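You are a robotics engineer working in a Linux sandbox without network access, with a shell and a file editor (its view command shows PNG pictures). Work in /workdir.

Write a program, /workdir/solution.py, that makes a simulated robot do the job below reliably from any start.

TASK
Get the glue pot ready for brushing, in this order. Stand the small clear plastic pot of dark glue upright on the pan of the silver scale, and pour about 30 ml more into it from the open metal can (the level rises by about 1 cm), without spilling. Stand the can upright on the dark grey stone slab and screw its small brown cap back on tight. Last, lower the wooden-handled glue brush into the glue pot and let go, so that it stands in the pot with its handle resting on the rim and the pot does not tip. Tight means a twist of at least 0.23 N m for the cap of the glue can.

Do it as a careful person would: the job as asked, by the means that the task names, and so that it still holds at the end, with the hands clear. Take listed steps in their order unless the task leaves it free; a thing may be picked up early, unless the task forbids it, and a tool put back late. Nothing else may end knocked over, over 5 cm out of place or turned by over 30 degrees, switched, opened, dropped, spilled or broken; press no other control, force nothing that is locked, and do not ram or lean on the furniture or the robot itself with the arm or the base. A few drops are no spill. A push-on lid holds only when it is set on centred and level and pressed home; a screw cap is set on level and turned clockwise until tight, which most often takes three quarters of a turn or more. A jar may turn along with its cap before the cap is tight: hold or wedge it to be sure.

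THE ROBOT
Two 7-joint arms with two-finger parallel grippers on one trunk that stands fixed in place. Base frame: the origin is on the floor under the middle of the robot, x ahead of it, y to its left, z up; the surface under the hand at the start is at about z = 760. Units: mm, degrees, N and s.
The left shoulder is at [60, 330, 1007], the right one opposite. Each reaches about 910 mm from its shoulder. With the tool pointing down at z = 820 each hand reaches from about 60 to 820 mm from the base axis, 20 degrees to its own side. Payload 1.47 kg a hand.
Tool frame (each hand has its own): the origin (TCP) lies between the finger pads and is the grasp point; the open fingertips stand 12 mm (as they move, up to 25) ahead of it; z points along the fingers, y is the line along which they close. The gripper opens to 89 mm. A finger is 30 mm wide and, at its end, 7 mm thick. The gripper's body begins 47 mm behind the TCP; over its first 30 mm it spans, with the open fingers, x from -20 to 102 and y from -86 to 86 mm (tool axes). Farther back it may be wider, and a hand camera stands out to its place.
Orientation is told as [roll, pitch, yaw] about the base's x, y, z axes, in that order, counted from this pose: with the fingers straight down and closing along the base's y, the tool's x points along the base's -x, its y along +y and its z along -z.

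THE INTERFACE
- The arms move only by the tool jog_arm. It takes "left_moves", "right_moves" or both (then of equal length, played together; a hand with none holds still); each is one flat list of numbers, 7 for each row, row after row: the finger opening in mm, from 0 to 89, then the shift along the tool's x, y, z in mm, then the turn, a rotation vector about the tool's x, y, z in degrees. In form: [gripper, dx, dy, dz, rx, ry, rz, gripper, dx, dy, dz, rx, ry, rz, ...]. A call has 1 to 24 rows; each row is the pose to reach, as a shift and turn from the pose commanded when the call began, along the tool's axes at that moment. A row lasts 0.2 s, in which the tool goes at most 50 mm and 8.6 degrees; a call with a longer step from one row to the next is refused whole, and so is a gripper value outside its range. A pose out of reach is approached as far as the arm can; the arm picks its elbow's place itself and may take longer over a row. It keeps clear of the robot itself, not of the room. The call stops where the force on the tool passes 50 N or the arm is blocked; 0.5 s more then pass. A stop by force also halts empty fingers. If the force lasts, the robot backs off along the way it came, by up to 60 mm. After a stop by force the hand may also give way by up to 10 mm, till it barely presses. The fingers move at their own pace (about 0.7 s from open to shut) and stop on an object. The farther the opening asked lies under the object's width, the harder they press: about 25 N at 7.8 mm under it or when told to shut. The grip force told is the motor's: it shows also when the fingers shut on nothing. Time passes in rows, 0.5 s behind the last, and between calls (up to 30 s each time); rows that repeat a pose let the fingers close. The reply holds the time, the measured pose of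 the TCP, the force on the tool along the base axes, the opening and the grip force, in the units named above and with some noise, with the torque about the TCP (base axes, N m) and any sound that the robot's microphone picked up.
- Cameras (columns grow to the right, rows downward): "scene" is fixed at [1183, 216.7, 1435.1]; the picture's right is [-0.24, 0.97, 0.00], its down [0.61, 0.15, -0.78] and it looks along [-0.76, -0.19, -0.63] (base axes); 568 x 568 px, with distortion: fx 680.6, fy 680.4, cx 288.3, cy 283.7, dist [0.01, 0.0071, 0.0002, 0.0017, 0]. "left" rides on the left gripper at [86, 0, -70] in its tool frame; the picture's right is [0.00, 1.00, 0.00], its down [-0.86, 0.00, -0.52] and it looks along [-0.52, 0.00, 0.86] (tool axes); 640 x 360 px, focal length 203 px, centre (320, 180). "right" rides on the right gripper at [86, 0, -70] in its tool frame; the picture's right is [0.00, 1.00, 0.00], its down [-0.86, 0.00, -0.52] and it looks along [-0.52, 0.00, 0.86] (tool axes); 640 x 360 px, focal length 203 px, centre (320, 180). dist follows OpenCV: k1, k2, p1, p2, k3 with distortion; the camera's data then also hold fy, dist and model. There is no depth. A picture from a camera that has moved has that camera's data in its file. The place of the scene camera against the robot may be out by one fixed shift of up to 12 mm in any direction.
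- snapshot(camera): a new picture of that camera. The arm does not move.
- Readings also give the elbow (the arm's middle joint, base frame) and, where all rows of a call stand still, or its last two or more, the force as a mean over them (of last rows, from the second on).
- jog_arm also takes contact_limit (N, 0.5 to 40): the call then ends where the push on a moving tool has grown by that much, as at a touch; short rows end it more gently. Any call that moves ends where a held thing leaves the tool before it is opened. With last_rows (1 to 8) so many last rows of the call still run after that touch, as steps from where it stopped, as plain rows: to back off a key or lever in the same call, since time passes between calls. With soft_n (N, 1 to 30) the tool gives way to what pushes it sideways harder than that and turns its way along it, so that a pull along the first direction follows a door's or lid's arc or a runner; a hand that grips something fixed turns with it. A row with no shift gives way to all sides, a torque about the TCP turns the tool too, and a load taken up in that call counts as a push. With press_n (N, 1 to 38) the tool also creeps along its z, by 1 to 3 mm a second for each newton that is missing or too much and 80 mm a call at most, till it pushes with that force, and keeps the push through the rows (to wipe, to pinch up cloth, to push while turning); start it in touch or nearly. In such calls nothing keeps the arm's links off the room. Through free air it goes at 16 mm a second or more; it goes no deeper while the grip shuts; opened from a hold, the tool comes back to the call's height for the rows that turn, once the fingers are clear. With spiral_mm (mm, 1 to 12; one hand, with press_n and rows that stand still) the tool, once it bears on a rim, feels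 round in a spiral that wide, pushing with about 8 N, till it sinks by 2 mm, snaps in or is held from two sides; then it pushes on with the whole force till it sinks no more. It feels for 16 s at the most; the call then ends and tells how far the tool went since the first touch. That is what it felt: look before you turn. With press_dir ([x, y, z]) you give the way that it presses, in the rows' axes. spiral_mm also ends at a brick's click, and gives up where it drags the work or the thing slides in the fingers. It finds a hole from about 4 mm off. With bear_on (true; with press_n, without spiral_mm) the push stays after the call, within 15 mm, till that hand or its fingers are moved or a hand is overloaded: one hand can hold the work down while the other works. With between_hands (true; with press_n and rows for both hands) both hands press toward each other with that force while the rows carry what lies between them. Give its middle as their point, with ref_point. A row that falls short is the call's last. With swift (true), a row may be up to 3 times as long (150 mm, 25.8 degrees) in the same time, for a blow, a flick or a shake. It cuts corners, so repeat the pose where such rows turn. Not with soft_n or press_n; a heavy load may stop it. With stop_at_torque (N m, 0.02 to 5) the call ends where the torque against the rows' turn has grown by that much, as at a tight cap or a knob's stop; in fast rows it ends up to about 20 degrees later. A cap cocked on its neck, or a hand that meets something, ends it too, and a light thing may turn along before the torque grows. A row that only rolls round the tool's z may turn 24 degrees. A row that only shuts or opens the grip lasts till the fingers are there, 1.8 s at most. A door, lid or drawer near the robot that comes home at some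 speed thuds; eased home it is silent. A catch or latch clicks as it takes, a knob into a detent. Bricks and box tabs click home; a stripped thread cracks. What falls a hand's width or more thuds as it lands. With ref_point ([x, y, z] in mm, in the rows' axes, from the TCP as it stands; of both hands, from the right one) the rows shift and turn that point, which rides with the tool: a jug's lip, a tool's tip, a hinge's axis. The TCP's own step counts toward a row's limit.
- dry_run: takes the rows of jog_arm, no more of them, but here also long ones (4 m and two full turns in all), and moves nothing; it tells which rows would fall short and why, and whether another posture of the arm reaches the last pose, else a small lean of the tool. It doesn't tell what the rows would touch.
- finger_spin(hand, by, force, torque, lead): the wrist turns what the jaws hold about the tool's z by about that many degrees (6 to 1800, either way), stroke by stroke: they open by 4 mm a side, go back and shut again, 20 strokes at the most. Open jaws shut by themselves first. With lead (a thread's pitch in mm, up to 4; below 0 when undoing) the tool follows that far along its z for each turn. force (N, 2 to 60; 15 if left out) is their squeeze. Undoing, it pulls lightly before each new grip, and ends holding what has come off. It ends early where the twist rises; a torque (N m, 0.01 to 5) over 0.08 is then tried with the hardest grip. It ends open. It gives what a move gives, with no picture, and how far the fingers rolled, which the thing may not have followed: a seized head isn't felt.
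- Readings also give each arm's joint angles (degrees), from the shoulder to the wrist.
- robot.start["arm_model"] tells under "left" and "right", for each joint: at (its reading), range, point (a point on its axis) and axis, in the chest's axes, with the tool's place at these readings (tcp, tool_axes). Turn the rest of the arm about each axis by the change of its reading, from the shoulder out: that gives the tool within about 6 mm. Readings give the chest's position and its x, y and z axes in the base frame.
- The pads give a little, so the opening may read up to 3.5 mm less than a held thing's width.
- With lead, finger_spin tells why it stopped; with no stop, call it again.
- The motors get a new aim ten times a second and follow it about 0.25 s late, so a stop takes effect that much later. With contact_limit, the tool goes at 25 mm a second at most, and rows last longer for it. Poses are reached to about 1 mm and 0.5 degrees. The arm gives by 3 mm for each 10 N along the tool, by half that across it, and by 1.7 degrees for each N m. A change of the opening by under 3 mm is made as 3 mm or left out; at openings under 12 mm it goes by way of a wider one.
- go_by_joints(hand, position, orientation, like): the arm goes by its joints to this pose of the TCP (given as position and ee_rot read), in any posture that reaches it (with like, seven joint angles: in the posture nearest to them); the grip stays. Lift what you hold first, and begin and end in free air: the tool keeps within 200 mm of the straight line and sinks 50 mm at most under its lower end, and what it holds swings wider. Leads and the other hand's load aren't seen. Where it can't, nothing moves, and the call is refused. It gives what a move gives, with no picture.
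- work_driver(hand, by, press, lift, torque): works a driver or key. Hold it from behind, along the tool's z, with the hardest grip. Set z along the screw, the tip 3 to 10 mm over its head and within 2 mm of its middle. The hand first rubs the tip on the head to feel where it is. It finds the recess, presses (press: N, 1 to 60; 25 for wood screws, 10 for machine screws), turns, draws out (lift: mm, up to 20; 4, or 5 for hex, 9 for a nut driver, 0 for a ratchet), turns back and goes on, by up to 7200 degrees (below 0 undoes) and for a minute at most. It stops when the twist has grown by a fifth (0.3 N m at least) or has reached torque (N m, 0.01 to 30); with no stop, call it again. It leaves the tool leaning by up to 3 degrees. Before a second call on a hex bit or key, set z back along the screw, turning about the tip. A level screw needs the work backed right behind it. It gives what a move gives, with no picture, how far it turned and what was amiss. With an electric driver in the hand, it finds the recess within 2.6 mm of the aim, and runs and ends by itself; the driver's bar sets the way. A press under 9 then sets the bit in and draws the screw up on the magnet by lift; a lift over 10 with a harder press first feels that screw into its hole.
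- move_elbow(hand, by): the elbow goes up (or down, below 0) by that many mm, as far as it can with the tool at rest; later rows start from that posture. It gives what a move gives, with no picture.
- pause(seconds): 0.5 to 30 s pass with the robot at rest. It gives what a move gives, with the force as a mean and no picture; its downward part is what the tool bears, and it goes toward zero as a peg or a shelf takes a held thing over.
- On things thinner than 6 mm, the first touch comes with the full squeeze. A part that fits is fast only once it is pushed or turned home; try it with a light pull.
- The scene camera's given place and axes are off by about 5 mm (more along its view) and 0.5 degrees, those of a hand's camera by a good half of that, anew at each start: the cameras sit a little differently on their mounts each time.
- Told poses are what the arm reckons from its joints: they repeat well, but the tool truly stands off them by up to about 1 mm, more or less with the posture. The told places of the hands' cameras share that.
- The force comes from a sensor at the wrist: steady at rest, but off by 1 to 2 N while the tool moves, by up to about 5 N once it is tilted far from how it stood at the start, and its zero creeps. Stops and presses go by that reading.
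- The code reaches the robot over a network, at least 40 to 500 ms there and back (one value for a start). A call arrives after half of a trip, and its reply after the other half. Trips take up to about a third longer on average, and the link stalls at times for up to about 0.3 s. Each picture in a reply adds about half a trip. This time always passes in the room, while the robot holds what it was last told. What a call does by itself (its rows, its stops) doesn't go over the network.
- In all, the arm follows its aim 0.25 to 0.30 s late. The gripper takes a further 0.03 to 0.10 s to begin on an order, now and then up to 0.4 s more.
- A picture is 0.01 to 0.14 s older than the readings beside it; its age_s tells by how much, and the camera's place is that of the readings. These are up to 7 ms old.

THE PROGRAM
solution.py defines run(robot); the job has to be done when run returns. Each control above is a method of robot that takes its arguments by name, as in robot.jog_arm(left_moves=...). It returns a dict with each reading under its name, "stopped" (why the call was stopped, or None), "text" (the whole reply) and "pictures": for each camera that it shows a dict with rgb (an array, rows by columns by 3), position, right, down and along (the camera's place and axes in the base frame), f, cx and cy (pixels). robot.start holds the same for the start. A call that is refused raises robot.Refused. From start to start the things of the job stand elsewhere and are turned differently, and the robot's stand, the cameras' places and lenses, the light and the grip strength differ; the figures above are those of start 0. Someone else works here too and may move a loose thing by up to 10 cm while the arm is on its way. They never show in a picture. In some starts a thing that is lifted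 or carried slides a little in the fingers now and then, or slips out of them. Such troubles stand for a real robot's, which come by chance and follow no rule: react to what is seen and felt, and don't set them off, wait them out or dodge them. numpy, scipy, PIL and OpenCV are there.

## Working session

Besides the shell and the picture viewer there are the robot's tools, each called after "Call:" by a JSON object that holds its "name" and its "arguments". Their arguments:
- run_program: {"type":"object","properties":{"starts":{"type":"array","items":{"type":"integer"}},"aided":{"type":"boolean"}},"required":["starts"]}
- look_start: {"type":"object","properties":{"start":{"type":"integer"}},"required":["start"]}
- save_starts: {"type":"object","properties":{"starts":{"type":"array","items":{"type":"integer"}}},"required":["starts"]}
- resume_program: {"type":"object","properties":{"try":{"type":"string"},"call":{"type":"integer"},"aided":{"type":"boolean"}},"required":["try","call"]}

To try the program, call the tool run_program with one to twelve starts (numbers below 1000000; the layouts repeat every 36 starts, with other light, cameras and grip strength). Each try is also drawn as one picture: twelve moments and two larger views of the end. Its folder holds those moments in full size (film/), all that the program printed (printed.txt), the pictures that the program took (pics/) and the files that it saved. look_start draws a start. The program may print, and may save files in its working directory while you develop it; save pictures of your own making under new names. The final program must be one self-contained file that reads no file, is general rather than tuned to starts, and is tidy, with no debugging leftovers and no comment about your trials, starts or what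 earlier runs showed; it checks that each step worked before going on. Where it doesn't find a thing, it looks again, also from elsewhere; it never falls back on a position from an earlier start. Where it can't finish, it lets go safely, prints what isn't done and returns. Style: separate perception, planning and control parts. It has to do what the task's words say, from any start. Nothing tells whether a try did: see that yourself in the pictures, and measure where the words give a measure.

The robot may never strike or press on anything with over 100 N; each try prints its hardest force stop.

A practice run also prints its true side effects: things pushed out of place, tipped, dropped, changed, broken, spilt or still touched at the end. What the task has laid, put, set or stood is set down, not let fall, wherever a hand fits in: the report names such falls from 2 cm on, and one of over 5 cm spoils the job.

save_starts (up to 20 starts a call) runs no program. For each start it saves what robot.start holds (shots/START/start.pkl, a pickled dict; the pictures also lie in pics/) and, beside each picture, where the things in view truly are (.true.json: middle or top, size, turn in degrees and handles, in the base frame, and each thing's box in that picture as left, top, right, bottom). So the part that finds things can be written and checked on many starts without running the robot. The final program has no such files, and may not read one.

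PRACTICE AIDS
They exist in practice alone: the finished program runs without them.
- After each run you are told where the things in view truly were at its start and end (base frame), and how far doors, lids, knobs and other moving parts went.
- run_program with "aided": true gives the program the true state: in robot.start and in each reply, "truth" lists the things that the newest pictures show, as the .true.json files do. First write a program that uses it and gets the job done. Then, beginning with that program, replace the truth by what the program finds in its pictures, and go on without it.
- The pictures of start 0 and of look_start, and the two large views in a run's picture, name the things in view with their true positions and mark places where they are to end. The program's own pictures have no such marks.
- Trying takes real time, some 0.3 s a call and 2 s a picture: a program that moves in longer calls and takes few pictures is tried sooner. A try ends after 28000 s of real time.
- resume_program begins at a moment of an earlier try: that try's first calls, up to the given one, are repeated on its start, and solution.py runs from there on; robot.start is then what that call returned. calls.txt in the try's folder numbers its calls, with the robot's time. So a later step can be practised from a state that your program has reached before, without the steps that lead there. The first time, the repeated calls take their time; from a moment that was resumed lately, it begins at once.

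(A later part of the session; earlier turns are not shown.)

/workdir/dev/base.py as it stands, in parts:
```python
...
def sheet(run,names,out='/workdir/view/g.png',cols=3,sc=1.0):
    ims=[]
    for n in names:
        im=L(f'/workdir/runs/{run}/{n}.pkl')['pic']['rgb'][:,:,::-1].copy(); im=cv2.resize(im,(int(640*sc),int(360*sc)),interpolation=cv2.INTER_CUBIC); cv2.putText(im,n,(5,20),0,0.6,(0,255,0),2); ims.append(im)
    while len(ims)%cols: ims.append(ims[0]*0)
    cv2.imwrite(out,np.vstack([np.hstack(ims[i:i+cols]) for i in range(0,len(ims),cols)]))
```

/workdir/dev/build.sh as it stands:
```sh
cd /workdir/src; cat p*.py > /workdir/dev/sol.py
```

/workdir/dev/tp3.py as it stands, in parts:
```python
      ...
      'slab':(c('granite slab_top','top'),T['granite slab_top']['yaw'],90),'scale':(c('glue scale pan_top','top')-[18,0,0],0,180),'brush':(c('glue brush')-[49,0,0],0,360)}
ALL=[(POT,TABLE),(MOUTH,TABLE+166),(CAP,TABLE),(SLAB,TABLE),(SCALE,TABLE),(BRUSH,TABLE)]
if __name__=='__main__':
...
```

View /workdir/start0/pics/000_scene.png

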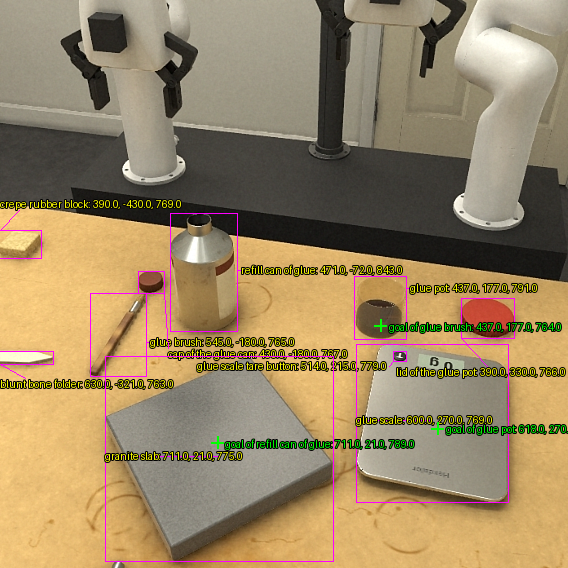

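```bash
cd /workdir/dev; sed -i 's/(MOUTH,TABLE+166)/(CAN,TABLE)/' tp3.py; grep -n MOUTH *.py | head; cat tp1.py | head -20; sh build.sh; time python tq1.py "[0,19]" v; python summ.py | head -36
```

```text
tp7.py:9:  for f,th,lv,k in [('pot1',POT,760,'glue pot'),('pot7',POT,778,'glue pot'),('pot9',POT,778,'glue pot'),('can1',MOUTH,926,'refill can of glue'),('can2',MOUTH,926,'refill can of glue'),('can3',MOUTH,926,'refill can of glue'),('slab3',MOUTH,956,'refill can of glue'),('on0',MOUTH,956,'refill can of glue'),('on0',POT,778,'glue pot'),('cap0',CAP,760,'cap of the glue can'),('cap1',CAP,760,'cap of the glue can'),('cap2',CAP,760,'cap of the glue can')]:
tp7.py:17:        r=find_held([v],MOUTH,v.tool,nom,np.arange(-64,9,4.),np.arange(-12,25,3.),np.arange(-24,25,4.)); w=composed(v.tool,r.pose); t=T['refill can of glue']
import sys,time,warnings
from sol import *
from base import L,rot_of
from summ import truth
np.set_printoptions(precision=1,suppress=True,linewidth=200)
def mk(d,h,off=np.zeros(3),pic=None): return View(pic or d['pictures'][h],Pose(np.array(d[h+'_position']),rot_of(d[h+'_ee_rot'])),d[h+"_finger_gap"],CAMERA_IN_TOOL+off)
if __name__=='__main__':
  O=[]
  for s in range(36):
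    d=L(f'/workdir/shots/{s}/start.pkl'); o=[]
    for h in('left','right'):
        t0=time.time(); v=mk(d,h); off=camera_offset([v]); o.append(off); told=v.tool.axes.T@(v.place-v.tool.place); o.append(told-CAMERA_IN_TOOL)
    O+=[o[0]+o[1],o[2]+o[3]]; print(s,*o,round(time.time()-t0,2))
  O=np.array(O); print(O.mean(0),O.std(0))
L 49 49 [  79.  -26.  -49.  101.  -24.   89. -150.] [  79.  -26.  -49.  101.  -24.   89. -150.]  0.4
R 48 48 [ 105.  -78.  -35.  110.  -54.  129. -150.] [ 105.  -78.  -35.  110.  -54.  129. -150.]  0.3
pot 49 50 [ 108.  -45.  -61.  115.  -38.   90. -125.] [ 132.  -42.  -94.   82.  -42.   93. -146.] (np.float64(-0.7545423858630046), np.float64(0.3889569684199257)) 0.7
can 14 42 [ -21.   42.  109.  138. -111.  101.  119.] [ -35.   33.   56.  146. -131.  103.   62.] (-5, np.float64(24.115667133283225)) 1.1
read 47 48 [  43.   24.    4.   71.   -3.   83. -130.] [  41.   37.    3.   81.   -3.   61. -132.] (array([  16., -169.,   92.]), np.float64(-2.94236536263523)) 0.5
set 50 50 [ -18.   49.   67.  105. -135.   68.  114.] [ -28.   37.   81.  116. -124.   71.  112.] 4 0.6
L 45 45 [-94. -58.  51.  97.  53. 111. 148.] [-94. -58.  51.  97.  53. 111. 148.]  0.3
cap 45 48 [-20.  66. 104. 109. -86.  60.  36.] [-15.  52.  83.  88. -93.  82.  88.] (-63, 14, np.float64(40.74520981475308)) 1.0
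brace 1 23 [ 123.  -52.  -95.  113.   61.   20. -120.] [ 123.  -52.  -95.  113.   61.   20. -120.] 66 0.6
R 47 47 [ 107.  -79.  -34.  110.  -54.  130. -149.] [ 107.  -79.  -34.  110.  -54.  130. -149.]  0.3
L 46 46 [-92. -55.  52.  97.  50. 108. 150.] [-92. -55.  52.  97.  50. 108. 150.]  0.4
brush 45 50 [ 42.  13. -29.  89.   6.  80.  12.] [ 62.  41. -16. 104.   7. -48.   7.] 43 1.0
view 49 49 [-70. -48.  35. 138.  73.  85.  87.] [-70. -48.  35. 138.  73.  85.  87.] [ 469.  320. 1102.] 0.3
dip 50 50 [ 54.  49.  -8.  89.  24. -34.  26.] [ 61.  30.  -8. 107.  33. -35.  18.] (33, np.float64(-39.17570607891394)) 0.4
 0 |L  49/49 |R  48/48 |pot  49/50 |can  14/42 |read  47/48 |set  50/50 |L  45/45 |cap  45/48 |brace   1/23 |R  47/47 |L  46/46 |brush  45/50 |view  49/49 |dip  50/50
L 49 49 [  79.  -26.  -49.  101.  -23.   89. -150.] [  79.  -26.  -49.  101.  -23.   89. -150.]  0.4
R 49 49 [ 105.  -78.  -35.  110.  -54.  129. -150.] [ 105.  -78.  -35.  110.  -54.  129. -150.]  0.5
pot 49 50 [  54.   10.  -19.   92.    3.   79. -140.] [  32.   27.  -29.   71.   13.   86. -142.] (np.float64(5.997575593264784), np.float64(34.127522574958945)) 1.0
can 14 42 [  19.    1.   38.  125. -106.   47.  126.] [  13.   29.   16.  128. -110.   89.   65.] (-11, np.float64(28.903647152002776)) 1.5
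read 47 48 [  -3.   35.   61.   74.  -37.   79. -140.] [   0.   48.   53.   80.  -47.   62. -135.] (array([  46., -169.,  109.]), np.float64(14.993920354324443)) 0.6
set 46 49 [   9.   53.   26.   66. -120.   37.  111.] [   8.   34.   27.   85. -114.   39.  112.] 3 0.8
L 45 45 [-92. -55.  52.  97.  50. 108. 150.] [-92. -55.  52.  97.  50. 108. 150.]  0.5
cap 43 47 [ 53.  17.   1. 100. -29.  23.  39.] [ 32.  43. -10.  65. -25.  36.  47.] (-39, 4, np.float64(43.890602973184464)) 1.4
brace -4 25 [  14.   34.   -5.   85.  108.   50. -121.] [  14.   34.   -5.   85.  108.   50. -121.] 56 0.7
R 45 45 [ -74.   79.  146.  110.  -54.  130. -149.] [ -74.   79.  146.  110.  -54.  130. -149.]  0.4
L 47 47 [ -58.   62.  131.   96.  -59.  118. -123.] [ -58.   62.  131.   96.  -59.  118. -123.]  0.5
brush 45 49 [ 1. 20. 12. 78. -4. 82. 12.] [ 37.  45.  21.  97.  28. -54. -32.] 30 1.2
view 49 49 [ -62.   88.  137.  112.  -88.  107. -148.] [ -62.   88.  137.  112.  -88.  107. -148.] [ 569.  310. 1126.] 0.4
dip 50 50 [ 23.  52.  31.  82.  29. -30. -11.] [ 17.  33.  38. 103.  36. -33. -12.] (36, np.float64(-30.70561707261433)) 0.6
19 |L  49/49 |R  49/49 |pot  49/50 |can  14/42 |read  47/48 |set  46/49 |L  45/45 |cap  43/47 |brace  -4/25 |R  45/45 |L  47/47 |brush  45/49 |view  49/49 |dip  50/50
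 0 pot  437, 177,791 y-174 slr| pan  618, 270,778 y -90    | can  471, -72,843 y -92 slr| slab  711,  21,775 y  45 slr| br  545,-180,765 y  90 slr| cap  430,-180,767 y  90 slr| lid  390, 330,766 y  90 slr| 
 1 pot  477, 114,791 y 164 slr| pan  668, 220,778 y -90    | can  559, -71,843 y 103 slr| slab NONE br  595,-230,765 y  90 slr| cap  480,-230,767 y  90 slr| lid  440, 280,766 y  90 slr| 
 2 pot  414, 140,791 y  -2 slr| pan  618, 220,778 y -90    | can  513, -82,843 y -48 slr| slab NONE br  545,-230,765 y  90 slr| cap  430,-230,767 y  90 slr| lid  390, 280,766 y  90 slr| 
 3 pot  466, 172,791 y   8 slr| pan  668, 220,778 y -90    | can  507, -25,843 y   9 slr| slab NONE br  595,-230,765 y  90 slr| cap  480,-230,767 y  90 slr| lid  440, 280,766 y  90 slr| 
 4 pot  464, 141,791 y-121 slr| pan  668, 270,778 y -90    | can  501, -90,843 y 121 slr| slab NONE br  595,-180,765 y  90 slr| cap  480,-180,767 y  90 slr| lid  440, 330,766 y  90 slr| 
 5 pot  484, 170,791 y -89 slr| pan  668, 220,778 y -90    | can  520, -49,843 y-180 slr| slab NONE br  595,-230,765 y  90 slr| cap  480,-230,767 y  90 slr| lid  440, 280,766 y  90 slr| 
 6 pot  406,  62,791 y -87 slr| pan  618, 220,778 y -90    | can  520,-117,843 y  -5 slr| slab NONE br  545,-230,765 y  90 slr| cap  430,-230,767 y  90 slr| lid  390, 280,766 y  90 slr| 
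 7 pot  461,  87,791 y -13 slr| pan  668, 220,778 y -90    | can  497, -50,843 y  41 slr| slab NONE br  595,-230,765 y  90 slr| cap  480,-230,767 y  90 slr| lid  440, 280,766 y  90 slr| 
 8 pot  467, 115,791 y-174 slr| pan  668, 220,778 y -90    | can  546, -26,843 y  92 slr| slab NONE br  595,-230,765 y  90 slr| cap  480,-230,767 y  90 slr| lid  440, 280,766 y  90 slr| 
 9 pot  472,  63,791 y-109 slr| pan  668, 170,778 y -90    | can  516,-193,843 y -91 slr| slab NONE br  595,-280,765 y  90 slr| cap  480,-280,767 y  90 slr| lid  440, 230,766 y  90 slr| 
10 pot  586, 106,791 y -46 slr| pan  718, 270,778 y -90    | can  607,-117,843 y   2 slr| slab NONE br  645,-180,765 y  90 slr| cap  530,-180,767 y  90 slr| lid  490, 330,766 y  90 slr| 
11 pot  581,  47,791 y 160 slr| pan  718, 270,778 y -90    | can  600, -85,843 y-173 slr| slab NONE br  645,-180,765 y  90 slr| cap  530,-180,767 y  90 slr| lid  490, 330,766 y  90 slr| 
12 pot  443,  23,791 y -98 slr| pan  568, 220,778 y -90    | can  474,-116,843 y 173 slr| slab NONE br  495,-230,765 y  90 slr| cap  380,-230,767 y  90 slr| lid  340, 280,766 y  90 slr| 
13 pot  410,  35,791 y   7 slr| pan  618, 170,778 y -90    | can  512, -67,843 y   8 slr| slab NONE br  545,-280,765 y  90 slr| cap  430,-280,767 y  90 slr| lid  390, 230,766 y  90 slr| 
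14 pot  531, 227,791 y 146 slr| pan  718, 270,778 y -90    | can  587,  33,843 y -89 slr| slab NONE br  645,-180,765 y  90 slr| cap  530,-180,767 y  90 slr| lid  490, 330,766 y  90 slr| 
15 pot  476, 154,791 y-149 slr| pan  668, 220,778 y -90    | can  503,  -1,843 y 135 slr| slab  697,-103,775 y   0 slr| br  595,-230,765 y  90 slr| cap  480,-230,767 y  90 slr| lid  440, 280,766 y  90 slr| 
16 pot  478, 122,791 y 107 slr| pan  668, 170,778 y -90    | can  520,-150,843 y  90 slr| slab NONE br  595,-280,765 y  90 slr| cap  480,-280,767 y  90 slr| lid  440, 230,766 y  90 slr| 
17 pot  411, 168,791 y 120 slr| pan  618, 220,778 y -90    | can  488, -36,843 y -78 slr| slab NONE br  545,-230,765 y  90 slr| cap  430,-230,767 y  90 slr| lid  390, 280,766 y  90 slr| 
18 pot  455, 119,791 y  14 slr| pan  618, 270,778 y -90    | can  475,   2,843 y-178 slr| slab  651,  39,775 y-100 slr| br  545,-180,765 y  90 slr| cap  430,-180,767 y  90 slr| lid  390, 330,766 y  90 slr| 
19 pot  482,  17,791 y  71 slr| pan  668, 220,778 y -90    | can  569,-112,843 y -36 slr| slab NONE br  595,-230,765 y  90 slr| cap  480,-230,767 y  90 slr| lid  440, 280,766 y  90 slr| 
20 pot  498, -16,791 y  41 slr| pan  668, 170,778 y -90    | can  520,-150,843 y  90 slr| slab NONE br  595,-280,765 y  90 slr| cap  480,-280,767 y  90 lr | lid  440, 230,766 y  90 slr| 
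21 pot  551,  78,791 y  95 slr| pan  668, 220,778 y -90    | can  570, -95,843 y -80 slr| slab NONE br  595,-230,765 y  90 slr| cap  480,-230,767 y  90 slr| lid  440, 280,766 y  90 slr| 
22 pot  423,  56,791 y 146 slr| pan  618, 220,778 y -90    | can  496, -71,843 y-105 slr| slab NONE br  545,-230,765 y  90 slr| cap  430,-230,767 y  90 slr| lid  390, 280,766 y  90 slr| 
23 pot  480,  68,791 y  59 slr| pan  668, 170,778 y -90    | can  505, -59,843 y  18 slr| slab NONE br  595,-280,765 y  90 slr| cap  480,-280,767 y  90 slr| lid  440, 230,766 y  90 slr| 
24 pot  359, 122,791 y 135 slr| pan  568, 220,778 y -90    | can  500, -33,843 y 162 slr| slab NONE br  495,-230,765 y  90 slr| cap  380,-230,767 y  90 slr| lid  340, 280,766 y  90 slr| 
25 pot  456,  55,791 y-141 slr| pan  668, 220,778 y -90    | can  557,-104,843 y-138 slr| slab NONE br  595,-230,765 y  90 slr| cap  480,-230,767 y  90 slr| lid  440, 280,766 y  90 slr| 
26 pot  545,  48,791 y-177 slr| pan  718, 220,778 y -90    | can  570,-100,843 y  90 slr| slab NONE br  645,-230,765 y  90 slr| cap  530,-230,767 y  90 slr| lid  490, 280,766 y  90 slr| 
27 pot  517,   7,791 y -91 slr| pan  718, 170,778 y -90    | can  576,-117,843 y  75 slr| slab NONE br  645,-280,765 y  90 slr| cap  530,-280,767 y  90 slr| lid  490, 230,766 y  90 slr| 
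28 pot  499,  31,791 y  53 slr| pan  668, 220,778 y -90    | can  539, -99,843 y-155 slr| slab NONE br  595,-230,765 y  90 slr| cap  480,-230,767 y  90 slr| lid  440, 280,766 y  90 slr| 
29 pot  470,  15,791 y-152 slr| pan  668, 220,778 y -90    | can  571,-113,843 y  77 slr| slab NONE br  595,-230,765 y  90 slr| cap  480,-230,767 y  90 slr| lid  440, 280,766 y  90 slr| 
30 pot  413, 148,791 y  67 slr| pan  618, 220,778 y -90    | can  488, -45,843 y -88 slr| slab  712, -19,775 y-136 slr| br  545,-230,765 y  90 slr| cap  430,-230,767 y  90 slr| lid  390, 280,766 y  90 slr| 
31 pot  406, 147,791 y-117 slr| pan  618, 220,778 y -90    | can  484, -26,843 y  90 slr| slab NONE br  545,-230,765 y  90 slr| cap  430,-230,767 y  90 slr| lid  390, 280,766 y  90 slr| 
32 pot  566,  81,791 y  85 slr| pan  718, 220,778 y -90    | can  589, -49,843 y 145 slr| slab NONE br  645,-230,765 y  90 slr| cap  530,-230,767 y  90 slr| lid  490, 280,766 y  90 slr| 
33 pot  464, 116,791 y  60 slr| pan  668, 170,778 y -90    | can  498, -84,843 y  16 slr| slab NONE br  595,-280,765 y  90 slr| cap  480,-280,767 y  90 slr| lid  440, 230,766 y  90 slr| 
34 pot  517,  35,791 y 170 slr| pan  718, 220,778 y -90    | can  559, -88,843 y 158 slr| slab NONE br  645,-230,765 y  90 slr| cap  530,-230,767 y  90 slr| lid  490, 280,766 y  90 slr| 
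35 pot  414, 160,791 y  17 slr| pan  618, 270,778 y -90    | can  467, -22,843 y  66 slr| slab NONE br  545,-180,765 y  90 slr| cap  430,-180,767 y  90 slr| lid  390, 330,766 y  90 slr| 
real	0m18.822s
user	0m18.128s
sys	0m0.764s
```

```bash
cd /workdir/dev; (OMP_NUM_THREADS=1 python tq1.py "range(18)" > /tmp/a.txt &  OMP_NUM_THREADS=1 python tq1.py "range(18,36)" > /tmp/b.txt; wait); cat /tmp/a.txt /tmp/b.txt
```

```text
 0 |L  49/49 |R  48/48 |pot  49/50 |can  14/42 |read  47/48 |set  50/50 |L  45/45 |cap  45/48 |brace   1/23 |R  47/47 |L  46/46 |brush  45/50 |view  49/49 |dip  50/50
 1 |L  49/49 |R  49/49 |pot  48/50 |can  14/43 |read  47/48 |set  50/50 |L  45/45 |cap  45/48 |brace  19/35 |R  47/47 |L  47/47 |brush  45/49 |view  45/45 |dip  50/50
 2 |L  49/49 |R  48/48 |pot  49/50 |can  14/42 |read  47/49 |set  50/50 |L  46/46 |cap  44/48 |brace  -1/21 |R  47/47 |L  46/46 |brush  45/50 |view  49/49 |dip  50/50
 3 |L  49/49 |R  48/48 |pot  49/50 |can  14/42 |read  47/48 |set  50/50 |L  45/45 |cap  44/48 |brace  21/35 |R  47/47 |L  46/46 |brush  45/49 |view  43/43 |dip  50/50
 4 |L  49/49 |R  49/49 |pot  49/50 |can  14/39 |read  47/48 |set  50/50 |L  45/45 |cap  43/48 |brace  19/35 |R  47/47 |L  47/47 |brush  45/49 |view  45/45 |dip  50/50
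 5 |L  49/49 |R  48/48 |pot  49/50 |can  14/42 |read  47/49 |set  50/50 |L  45/45 |cap  44/48 |brace  20/35 |R  47/47 |L  47/47 |brush  42/49 |view  45/45 |dip  50/50
 6 |L  49/49 |R  48/48 |pot  48/50 |can  14/42 |read  47/48 |set  50/50 |L  45/45 |cap  43/48 |brace  -1/22 |R  47/47 |L  46/46 |brush  45/50 |view  49/49 |dip  50/50
 7 |L  49/49 |R  48/48 |pot  48/50 |can  14/42 |read  47/48 |set  50/50 |L  45/45 |cap  45/48 |brace   0/23 |R  46/46 |L  46/46 |brush  45/49 |view  48/48 |dip  50/50
 8 |L  49/49 |R  48/48 |pot  49/50 |can  14/40 |read  47/48 |set  50/50 |L  45/45 |cap  44/48 |brace  19/35 |R  46/46 |L  47/47 |brush  45/49 |view  45/45 |dip  50/50
 9 |L  49/49 |R  49/49 |pot  48/50 |can  14/43 |read  47/48 |set  50/50 |L  45/45 |cap  44/48 |brace  18/33 |R  46/46 |L  46/46 |brush  45/49 |view  43/43 |dip  50/50
10 |L  49/49 |R  49/49 |pot  48/50 |can  14/43 |read  47/48 |set  50/50 |L  45/45 |cap  43/48 |brace  19/28 |R  46/46 |L  46/46 |brush  37/47 |view  43/43 |dip  38/46
11 |L  49/49 |R  49/49 |pot  45/49 |can  14/42 |read  47/48 |set  50/50 |L  45/45 |cap  44/48 |brace  24/32 |R  47/47 |L  47/47 |brush  39/48 |view  44/44 |dip  44/48
12 |L  49/49 |R  49/49 |pot  48/50 |can  14/42 |read  47/48 |set  50/50 |L  45/45 |cap  44/48 |brace   2/22 |R  46/46 |L  46/46 |brush  45/50 |view  45/45 |dip  50/50
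13 |L  49/49 |R  49/49 |pot  48/50 |can  14/42 |read  48/49 |set  50/50 |L  47/47 |cap  44/48 |brace  14/29 |R  47/47 |L  46/46 |brush  46/49 |view  49/49 |dip  50/50
14 |L  49/49 |R  48/48 |pot  49/50 |can  14/43 |read  47/48 |set  50/50 |L  45/45 |cap  45/48 |brace   2/23 |R  46/46 |L  46/46 |brush  43/48 |view  44/44 |dip  42/48
15 |L  49/49 |R  49/49 |pot  49/50 |can  14/41 |read  47/48 |set  50/50 |L  45/45 |cap  43/47 |brace  19/30 |R  44/44 |L  47/47 |brush   2/44 |view  44/44 |dip  50/50
16 |L  49/49 |R  49/49 |pot  48/50 |can  14/42 |read  47/48 |set  50/50 |L  45/45 |cap  44/48 |brace  17/31 |R  46/46 |L  47/47 |brush  45/49 |view  45/45 |dip  50/50
17 |L  50/50 |R  48/48 |pot  49/50 |can  14/41 |read  47/48 |set  50/50 |L  46/46 |cap  43/48 |brace  18/33 |R  46/46 |L  46/46 |brush  45/49 |view  49/49 |dip  50/50
18 |L  49/49 |R  49/49 |pot  31/46 |can  14/42 |read  47/48 |set  50/50 |L  45/45 |cap  46/48 |brace   2/23 |R  47/47 |L  46/46 |brush  45/50 |view  49/49 |dip  50/50
19 |L  49/49 |R  49/49 |pot  49/50 |can  14/42 |read  47/48 |set  46/49 |L  45/45 |cap  43/47 |brace  -4/25 |R  45/45 |L  47/47 |brush  45/49 |view  49/49 |dip  50/50
20 |L  49/49 |R  49/49 |pot  46/48 |can  14/43 |read  47/49 |set  50/50 |L  45/45 |cap  44/48 |brace  19/34 |R  47/47 |L  47/47 |brush  44/49 |view  44/44 |dip  50/50
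21 |L  50/50 |R  48/48 |pot  48/50 |can  14/42 |read  47/48 |set  50/50 |L  45/45 |cap  44/48 |brace  20/35 |R  47/47 |L  46/46 |brush  45/49 |view  43/43 |dip  50/50
22 |L  49/49 |R  48/48 |pot  48/50 |can  14/41 |read  47/49 |set  50/50 |L  46/46 |cap  43/48 |brace  19/35 |R  47/47 |L  47/47 |brush  45/50 |view  45/45 |dip  50/50
23 |L  49/49 |R  49/49 |pot  41/48 |can  14/42 |read  46/48 |set  50/50 |L  45/45 |cap  44/48 |brace  18/35 |R  46/46 |L  46/46 |brush  45/49 |view  45/45 |dip  50/50
24 |L  49/49 |R  48/48 |pot  49/50 |can  14/41 |read  47/49 |set  50/50 |L  45/45 |cap  43/48 |brace  -5/16 |R  47/47 |L  46/46 |brush  45/50 |view  48/48 |dip  50/50
25 |L  49/49 |R  49/49 |pot  48/50 |can  14/42 |read  47/48 |set  50/50 |L  45/45 |cap  44/48 |brace  19/35 |R  47/47 |L  46/46 |brush  45/49 |view  45/45 |dip  50/50
26 |L  49/49 |R  49/49 |pot  47/50 |can  14/42 |read  47/48 |set  50/50 |L  45/45 |cap  44/48 |brace  19/35 |R  47/47 |L  47/47 |brush  43/49 |view  45/45 |dip  47/49
27 |L  49/49 |R  49/49 |pot  46/49 |can  14/43 |read  47/48 |set  50/50 |L  45/45 |cap  45/48 |brace   1/25 |R  47/47 |L  46/46 |brush  42/49 |view  49/49 |dip  50/50
28 |L  50/50 |R  49/49 |pot  46/49 |can  14/42 |read  47/48 |set  50/50 |L  45/45 |cap  46/48 |brace   1/23 |R  47/47 |L  46/46 |brush  43/49 |view  45/45 |dip  50/50
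29 |L  49/49 |R  49/49 |pot  49/50 |can  14/43 |read  47/48 |set  50/50 |L  45/45 |cap  44/47 |brace  20/34 |R  47/47 |L  46/46 |brush  45/49 |view  45/45 |dip  50/50
30 |L  49/49 |R  49/49 |pot  49/50 |can  14/41 |read  47/48 |set  50/50 |L  45/45 |cap  44/48 |brace  19/35 |R  47/47 |L  46/46 |brush  45/49 |view  49/49 |dip  50/50
31 |L  49/49 |R  48/48 |pot  49/50 |can  14/41 |read  47/49 |set  50/50 |L  45/45 |cap  45/48 |brace  13/27 |R  46/46 |L  46/46 |brush  45/49 |view  44/44 |dip  50/50
32 |L  49/49 |R  48/48 |pot  44/48 |can  14/42 |read  47/47 |set  50/50 |L  45/45 |cap  45/48 |brace   2/24 |R  47/47 |L  46/46 |brush  43/49 |view  44/44 |dip  48/50
33 |L  49/49 |R  49/49 |pot  48/50 |can  14/42 |read  47/48 |set  50/50 |L  45/45 |cap  43/47 |brace  16/33 |R  47/47 |L  47/47 |brush  41/48 |view  45/45 |dip  50/50
34 |L  49/49 |R  49/49 |pot  42/48 |can  14/43 |read  47/48 |set  50/50 |L  45/45 |cap  44/48 |brace  18/34 |R  46/46 |L  47/47 |brush  43/49 |view  45/45 |dip  46/49
35 |L  49/49 |R  48/48 |pot  49/50 |can  14/40 |read  47/48 |set  50/50 |L  45/45 |cap  45/48 |brace  16/34 |R  45/45 |L  47/47 |brush  45/50 |view  49/49 |dip  50/50
```

```bash
cd /workdir/dev; cat tp7.py; ls ../runs/*/ | head -150; cat ../solution.py
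```

```text
from tp3 import *
import glob,os
def load(f,h,off):
    d=L(f'/workdir/runs/{f}.pkl'); return mk(d['last'],h,off,pic=d['pic']),d['truth']
def calib(s,h):
    d=L(f'/workdir/shots/{s}/start.pkl'); return camera_offset([mk(d,h)])
if __name__=='__main__':
  o0=calib(0,'left'); o1=calib(1,'left')
  for f,th,lv,k in [('pot1',POT,760,'glue pot'),('pot7',POT,778,'glue pot'),('pot9',POT,778,'glue pot'),('can1',MOUTH,926,'refill can of glue'),('can2',MOUTH,926,'refill can of glue'),('can3',MOUTH,926,'refill can of glue'),('slab3',MOUTH,956,'refill can of glue'),('on0',MOUTH,956,'refill can of glue'),('on0',POT,778,'glue pot'),('cap0',CAP,760,'cap of the glue can'),('cap1',CAP,760,'cap of the glue can'),('cap2',CAP,760,'cap of the glue can')]:
    for run,o in(('010_start0',o0),('007_start1',o1)):
        if not os.path.exists(f'/workdir/runs/{run}/{f}.pkl'): continue
        v,T=load(f'{run}/{f}','left',o); c=np.array(T[k]['centre']); r=find_standing([v],th,lv,c+[20,-30,0],110); print(run,f,th.name,(r.pose.place-c)[:2],round(r.score,2))
  for run,o in(('010_start0',o0),('007_start1',o1),('008_start0',o0)):
    for f in 'can5 can6 pour0 pour45 pour60 pourA pourB slab1'.split():
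        if not os.path.exists(f'/workdir/runs/{run}/{f}.pkl'): continue
        v,T=load(f'{run}/{f}','left',o); g=Pose(np.array([-4,0,80.]),tool_axes(0,75)); nom=seen_from(g,Pose(UP*166,np.eye(3))); t0=time.time()
        r=find_held([v],MOUTH,v.tool,nom,np.arange(-64,9,4.),np.arange(-12,25,3.),np.arange(-24,25,4.)); w=composed(v.tool,r.pose); t=T['refill can of glue']
        print(run,f,'moved',r.pose.place-nom.place,'centre err',point_of(w,[0,0,-83])-t['centre'],'tilt %.1f'%np.degrees(np.arccos(w.axes[2,2])),t.get('tilt'),round(r.score,2),round(time.time()-t0,1))
  for f in 'cap3 cap4 on0 on1'.split():
        v,T=load(f'010_start0/{f}','left',o0); nom=seen_from(Pose(np.array([-4.5,0,30.5]),tool_axes(0,42)),Pose(UP*0,np.eye(3)))
        r=find_held([v],CAP,v.tool,nom,np.arange(-12,13,3.),np.arange(-12,13,3.),[0]); w=composed(v.tool,r.pose)
        print(f,'moved',r.pose.place-nom.place,'err',point_of(w,[0,0,7.5])-T['cap of the glue can']['centre'],round(r.score,2))
  for run,s in(('008_start0',0),('007_start1',1),('009_start0',0)):
    o=calib(s,'right'); out=[]
    for i in range(27):
        if not os.path.exists(f'/workdir/runs/{run}/r_{i}.pkl'): continue
        v,T=load(f'{run}/r_{i}','right',o); sc=standing([*truths(s)['scale'][0][:2],0],TABLE); out.append(read_display(v,sc))
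    r=find_standing([v],SCALE,TABLE,sc.place,110); p=find_standing([v],POT,778,np.array(T['glue pot']['centre']),60)
    print(run,out,r.pose.place-sc.place,r.score,azimuth_of(facing_display([v],r.pose).axes[:,0]),p.pose.place-T['glue pot']['centre'],p.score)
../runs/003_start0/:
a0.pkl
a1.pkl
a10.pkl
a11.pkl
a2.pkl
a3.pkl
a4.pkl
a5.pkl
a6.pkl
a7.pkl
a8.pkl
a9.pkl
calls.txt
film
film.png
pics
printed.txt
solution.py

../runs/004_start0/:
calls.txt
can1.pkl
can2.pkl
can3.pkl
can4.pkl
can5.pkl
can6.pkl
film
film.png
pics
pot1.pkl
pot2.pkl
pot3.pkl
pot4.pkl
pot5.pkl
pot6.pkl
pot7.pkl
pot8.pkl
pot9.pkl
pour0.pkl
pour45.pkl
pour55.pkl
pour60.pkl
pour65.pkl
pour70.pkl
pour75.pkl
pour80.pkl
printed.txt
r30.pkl
r45.pkl
r55.pkl
r60.pkl
r65.pkl
r70.pkl
r75.pkl
r80.pkl
rend.pkl
solution.py

../runs/005_start0/:
calls.txt
film
film.png
lend.pkl
pics
pour0.pkl
pour45.pkl
pour60.pkl
pour70.pkl
pour75.pkl
pour78.pkl
pour80.pkl
pour82.pkl
pour84.pkl
pour86.pkl
pour88.pkl
pour90.pkl
printed.txt
r30.pkl
r45.pkl
r60.pkl
r70.pkl
r75.pkl
r78.pkl
r80.pkl
r82.pkl
r84.pkl
r86.pkl
r88.pkl
r90.pkl
rend.pkl
rend2.pkl
solution.py

../runs/006_start0/:
back0.pkl
back1.pkl
back2.pkl
back3.pkl
calls.txt
film
film.png
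pics
pour90.pkl
pour92.pkl
pour94.pkl
pour96.pkl
printed.txt
r0.pkl
r1.pkl
r10.pkl
r11.pkl
r12.pkl
r13.pkl
r14.pkl
r15.pkl
r2.pkl
r3.pkl
r4.pkl
r5.pkl
r6.pkl
r7.pkl
r8.pkl
r9.pkl
side.pkl
solution.py

../runs/007_start0/:
calls.txt
can1.pkl
can1b.pkl
can2.pkl
can3.pkl
can4.pkl
can5.pkl
can6.pkl
film
film.png
pics
pot1.pkl
pot4.pkl
pot5.pkl
pot6.pkl
pot7.pkl
pot9.pkl
pour0.pkl
pour45.pkl
pour60.pkl
pourA.pkl
import sys,os,warnings
warnings.simplefilter('ignore')
sys.path.insert(0,'/workdir/dev')
from ctl import *
from search5 import *
np.set_printoptions(precision=1)
def run(robot):
    t0=time.time()
    b=Bot(robot); T=b.truth; b.grip['right']=0; d=L('/workdir/shots/14/start.pkl')
    b.snap('right'); b.snap('left'); tp=np.r_[T['glue pot']['centre'][:2],778]; print(T['glue brush'],tp)
    p,R=b.pose('right'); c=R.T@(np.array(T['glue brush']['centre'])-p); dl=T['glue brush']['tilt']-90; B=rv([0,1,0],dl); tip=c-85*B[:,0]; print(c,tip,B[:,0])
    arm=Arm(d['arm_model']['right'],np.array(d['chest position'])); rng=np.random.default_rng(0); N=300; lean=39
    az=42+rng.uniform(-20,20,N); tilt=rng.uniform(70,90,N); roll=np.degrees(np.arccos(np.cos(np.radians(lean))/np.sin(np.radians(tilt))))*rng.choice([-1,1],N)
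    Rb=TT(az,tilt,roll); u=Rb[:,:,0]*[1,1,0]; u/=np.linalg.norm(u,axis=1)[:,None]; Rt=Rb@B.T; off=-Rt@tip
    way=[(p,np.array([R]*N)),(tp+UP*110+off-40*HV(az),Rt),(tp+UP*80+off,Rt),(tp+UP*8-22*u+off,Rt),(tp+UP*8-22*u+off-60*Rt[:,:,2],Rt)]
    r=route(arm,way,[dict(c=tp,r=34,top=840),dict(c=np.array([589,63.]),r=43,top=926)],40,seed=np.array([b.last['right_joint angles']]*N)); i=r['i']; print(r,az[i],tilt[i],roll[i])
    W=[(np.broadcast_to(p,(N,3))[i],R[i]) for p,R in way]
    b.move('left',tp+[-170,260,260],tool(-40,0,180)); b.move('left',tp+[-130,160,200],tool(-50,10,180))
    b.move('right',*W[1]); b.snap('right','b4'); b.snap('left','l4')
    b.move('right',*W[2]); b.snap('right','b5'); b.snap('left','l5'); print(T['glue brush'])
    b.move('right',*W[3],step=5,contact_limit=3); b.snap('right','b6'); b.snap('left','l6'); print(T['glue brush'],T['glue pot'])
    b.move('right',grip=40,hold=2); b.snap('right','b7'); b.snap('left','l7'); print(T['glue brush'])
    b.move('right',*W[4],step=15); b.snap('right','b8'); b.snap('left','l8'); print(T['glue brush'])
    b.wait(4); b.snap('scene','s9'); print(T['glue brush'],T['glue pot'])
    print('real',time.time()-t0)
```

```bash
cd /workdir/dev; ls ../runs/010_start0 ../runs/007_start1 | tr '\n' ' '; python -c "
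from base import *
sheet('010_start0',['can1','can2','can3','can5','pour0','pour60','slab1','slab3','cap1','cap2','cap3','on0'],sc=0.8)
"; cat ../runs/010_start0/solution.py; cat ../runs/012_start0/solution.py
```

```text
../runs/007_start1: calls.txt can1.pkl can1b.pkl can2.pkl can3.pkl can4.pkl can5.pkl can6.pkl film film.png pics pot1.pkl pot4.pkl pot5.pkl pot6.pkl pot7.pkl pot9.pkl pour0.pkl pour45.pkl pour60.pkl pourA.pkl pourB.pkl pourC.pkl printed.txt r30.pkl r_0.pkl r_1.pkl r_10.pkl r_11.pkl r_12.pkl r_13.pkl r_14.pkl r_15.pkl r_16.pkl r_17.pkl r_18.pkl r_19.pkl r_2.pkl r_20.pkl r_21.pkl r_22.pkl r_23.pkl r_24.pkl r_25.pkl r_26.pkl r_3.pkl r_4.pkl r_5.pkl r_6.pkl r_7.pkl r_8.pkl r_9.pkl solution.py  ../runs/010_start0: calls.txt can1.pkl can2.pkl can3.pkl can5.pkl can6.pkl cap0.pkl cap1.pkl cap2.pkl cap3.pkl cap4.pkl film film.png ls.pkl on0.pkl on1.pkl pics pot1.pkl pot4.pkl pot7.pkl pot9.pkl printed.txt rs.pkl sc.pkl slab1.pkl slab3.pkl solution.py import sys,os,warnings
warnings.simplefilter('ignore')
sys.path.insert(0,'/workdir/dev')
from ctl import *
from search2 import search,pourpose,Arm
def run(robot):
    t0=time.time()
    b=Bot(robot); T=b.truth
    pot=np.array(T['glue pot']['centre']); pan=np.array(T['glue scale pan_top']['top']); can=np.array(T['refill can of glue']['centre']); can[2]=760
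    slab=np.array(T['granite slab_top']['top']); D=tool(0,0,180)
    b.move('right',[380,-330,1080],D); b.snap('right','rs')
    b.move('left',[520,130,1150],D); b.snap('left','ls')
    b.move('left',[pot[0]+50,pot[1],900],D); b.snap('left','pot1'); pot=np.array(T['glue pot']['centre'])
    b.path('left',[(np.r_[pot[:2],870],D),(np.r_[pot[:2],800],D)],step=20)
    b.move('left',grip=60,hold=1)
    b.move('left',[pot[0],pot[1],835],D,step=15); b.snap('left','pot4')
    tp=pan+[-20,-20,0]
    b.move('left',[tp[0],tp[1],835],D,step=25)
    b.move('left',[tp[0],tp[1],812],D,step=3,contact_limit=3)
    b.move('left',grip=89,hold=1)
    b.path('left',[(np.r_[tp[:2],880],D),(np.r_[tp[:2],920]+[40,0,0],D)]); b.snap('left','pot7')
    b.move('left',[450,150,1050],D); b.snap('left','pot9'); can=np.array(T['refill can of glue']['centre']); can[2]=760
    arm=Arm(robot.start['arm_model']['left'],np.array(robot.start['chest position']))
    r=search(arm,can,pan,slab,T['granite slab_top']['yaw'],N=200)
    a=hv(r['gaz']); R=tool(r['gaz'],75); g=can+80*UP-4*a
    q,_=arm.ik((g-80*a+200*UP)[None],R[None],r['q0'][None],20)
    b.joints('left',g-80*a+200*UP,R,q[0]); b.snap('left','can1')
    b.path('left',[(g-80*a+90*UP,R),(g-70*a+15*UP,R)]); b.snap('left','can2')
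    can=np.array(T['refill can of glue']['centre']); can[2]=760; g=can+80*UP-4*a
    b.move('left',g-35*a,R,step=15); b.snap('left','can3')
    b.move('left',g,R,step=5,contact_limit=5)
    print(b.wait(.5)['left_mean force'])
    b.move('left',grip=0,hold=1); b.snap('left','can5')
    b.move('left',g+60*UP,R,step=15); b.snap('left','can6'); print(b.wait(1)['left_mean force']); print(T['refill can of glue'])
    u=np.array([60,330,0])-slab; u[2]=0; spot=slab+45*u/np.linalg.norm(u)+UP; saz=r['saz']; R=tool(saz,75); a=hv(saz)
    b.move('left',spot+UP*110-4*a,R,step=25,turn=4); b.snap('left','slab1')
    b.move('left',spot+UP*70-4*a,R,step=4,contact_limit=4)
    b.move('left',grip=89,hold=1); p=b.aim['left'][0]
    b.move('left',p-70*a+15*UP,step=10); b.snap('left','slab3'); print(T['refill can of glue'])
    b.move('left',p-120*a+220*UP)
    cap=np.array(T['cap of the glue can']['centre']); cap[2]=760
    az=np.degrees(np.arctan2(cap[1]-330,cap[0]-60)); R=tool(az,42); p=cap+UP*280-40*hv(az)
    q,e=arm.ik(p[None],R[None],np.array([[25,25,30,100,-50,30,35.]]),30)
    b.joints('left',p,R,q[0]); b.snap('left','cap0')
    b.move('left',cap+UP*75-4*hv(az),R,grip=55); b.snap('left','cap1'); cap=np.array(T['cap of the glue can']['centre']); cap[2]=760
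    b.move('left',cap+UP*30.5-4*hv(az),R,step=6,contact_limit=5); b.snap('left','cap2')
    b.move('left',grip=25,hold=1); b.snap('left','cap3'); print(T['cap of the glue can'])
    b.move('left',cap+UP*260,R); b.snap('left','cap4'); print(T['cap of the glue can'])
    can=np.array(T['refill can of glue']['centre']); can[2]=790; az=np.degrees(np.arctan2(can[1]-330,can[0]-60))+25; R=tool(az,42)
    b.move('left',can+UP*225-50*hv(az),R); b.snap('left','on0')
    b.move('left',can+UP*210-4*hv(az),R); b.snap('left','on1'); b.snap('scene','sc'); print(T['cap of the glue can'],T['refill can of glue'])
    print('real',time.time()-t0)
import sys,os,warnings
warnings.simplefilter('ignore')
sys.path.insert(0,'/workdir/dev')
from ctl import *
from search4 import *
np.set_printoptions(precision=1)
def run(robot):
    t0=time.time()
    b=Bot(robot); T=b.truth; b.grip['left']=25; T0=truth(0); d=L('/workdir/shots/0/start.pkl')
    can=np.array([672.,41,790]); az0=np.degrees(np.arctan2(can[1]-330,can[0]-60))
    P=lambda d,z:(np.r_[can[:2],z]-4.5*hv(az0+d),tool(az0+d,42))
    def st(tag):
        b.show('left',tag); b.snap('left',tag); c,k=T['cap of the glue can'],T['refill can of glue']; print('    cap',c['centre'],c['yaw'],c['tilt'],'can',k['centre'],k['yaw'],k['tilt'],'R',b.last['right_contact_force'],b.last['right_ft_torque'])
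    p,R=P(0,1040); b.path('left',[(p+60*hv(az0+180),R)])
    arm=Arm(d['arm_model']['right'],np.array(d['chest position']))
    sl=np.array(T0['granite slab_top']['top']); yaw=45; pan=np.array(T0['glue scale pan_top']['top'])
    obst=[dict(c=pan+[-20,-20,0],r=34,top=840),dict(c=pan-[18,0,0],yaw=0,half=[110,85],top=778),dict(c=sl,yaw=yaw,half=[100,100],top=790)]
    N=800; a0=np.degrees(np.arctan2(can[1]+330,can[0]-60)); az=a0+np.random.default_rng(0).uniform(10,35,N); R=TT(az,82); g=can+55*UP-8*HV(az)
    r=route(arm,[(g-130*HV(az)+200*UP,R),(g-80*HV(az)+10*UP,R),(g,R)],obst,86); i=r['i']; a=hv(az[i]); g=g[i]; R=R[i]; print(az[i],r)
    b.joints('right',g-130*a+200*UP,R,r['q0'])
    b.move('right',g-80*a+10*UP,R); b.snap('right','h1')
    b.move('right',g-40*a,R); b.snap('right','h2')
    b.move('right',g,R,step=5,contact_limit=5)
    b.move('right',grip=0); b.snap('right','h3'); b.snap('scene','sc1')
    p,R=P(25,1005); b.path('left',[(p-50*hv(az0+25),R)]); st('m'); can[:2]=T['refill can of glue']['centre'][:2]
    can[0]+=1.0; can[1]+=1.0
    b.path('left',[P(25,992)]); st('a'); b.snap('right','h4')
    b.path('left',[P(25,965)],step=1.5,contact_limit=4); st('b'); b.snap('right','h5')
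    down=lambda:[float(x) for x in b.aim['left'][1].T@-UP]
    b.path('left',[b.aim['left']]*3,press_n=8,press_dir=down(),spiral_mm=4); st('c'); print(b.last['text'][:500]); b.snap('right','h6')
    b.wait(.5); b.show('left','w')
    b.aim['left']=b.pose('left'); z=b.aim['left'][0][2]; can[:2]=(b.aim['left'][0]+4.5*hv(az0+25))[:2]; print('axis',can)
    for i in range(9):
        b.path('left',[(*P(d,z),0) for d in np.linspace(25,-25,11)[1:]],stop_at_torque=0.32); st(f's{i}')
        if b.last['stopped']: print(b.last['text'][:600]); break
        b.move('left',grip=48)
        b.path('left',[P(d,z) for d in np.linspace(-25,25,7)[1:]],turn=8.5); b.show('left')
        b.move('left',grip=0)
    b.wait(.5); b.show('left','w');b.snap('right','h7'); b.snap('scene','sc2')
    print('real',time.time()-t0)Traceback (most recent call last):
  File "<string>", line 3, in <module>
    sheet('010_start0',['can1','can2','can3','can5','pour0','pour60','slab1','slab3','cap1','cap2','cap3','on0'],sc=0.8)
    ~~~~~^^^^^^^^^^^^^^^^^^^^^^^^^^^^^^^^^^^^^^^^^^^^^^^^^^^^^^^^^^^^^^^^^^^^^^^^^^^^^^^^^^^^^^^^^^^^^^^^^^^^^^^^^^^^^^^
  File "/workdir/dev/base.py", line 62, in sheet
    im=L(f'/workdir/runs/{run}/{n}.pkl')['pic']['rgb'][:,:,::-1].copy(); im=cv2.resize(im,(int(640*sc),int(360*sc)),interpolation=cv2.INTER_CUBIC); cv2.putText(im,n,(5,20),0,0.6,(0,255,0),2); ims.append(im)
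       ~^^^^^^^^^^^^^^^^^^^^^^^^^^^^^^^^
  File "/workdir/dev/base.py", line 51, in L
    def L(p): return pickle.load(open(p,'rb'))
                                 ~~~~^^^^^^^^
FileNotFoundError: [Errno 2] No such file or directory: '/workdir/runs/010_start0/pour0.pkl'
```

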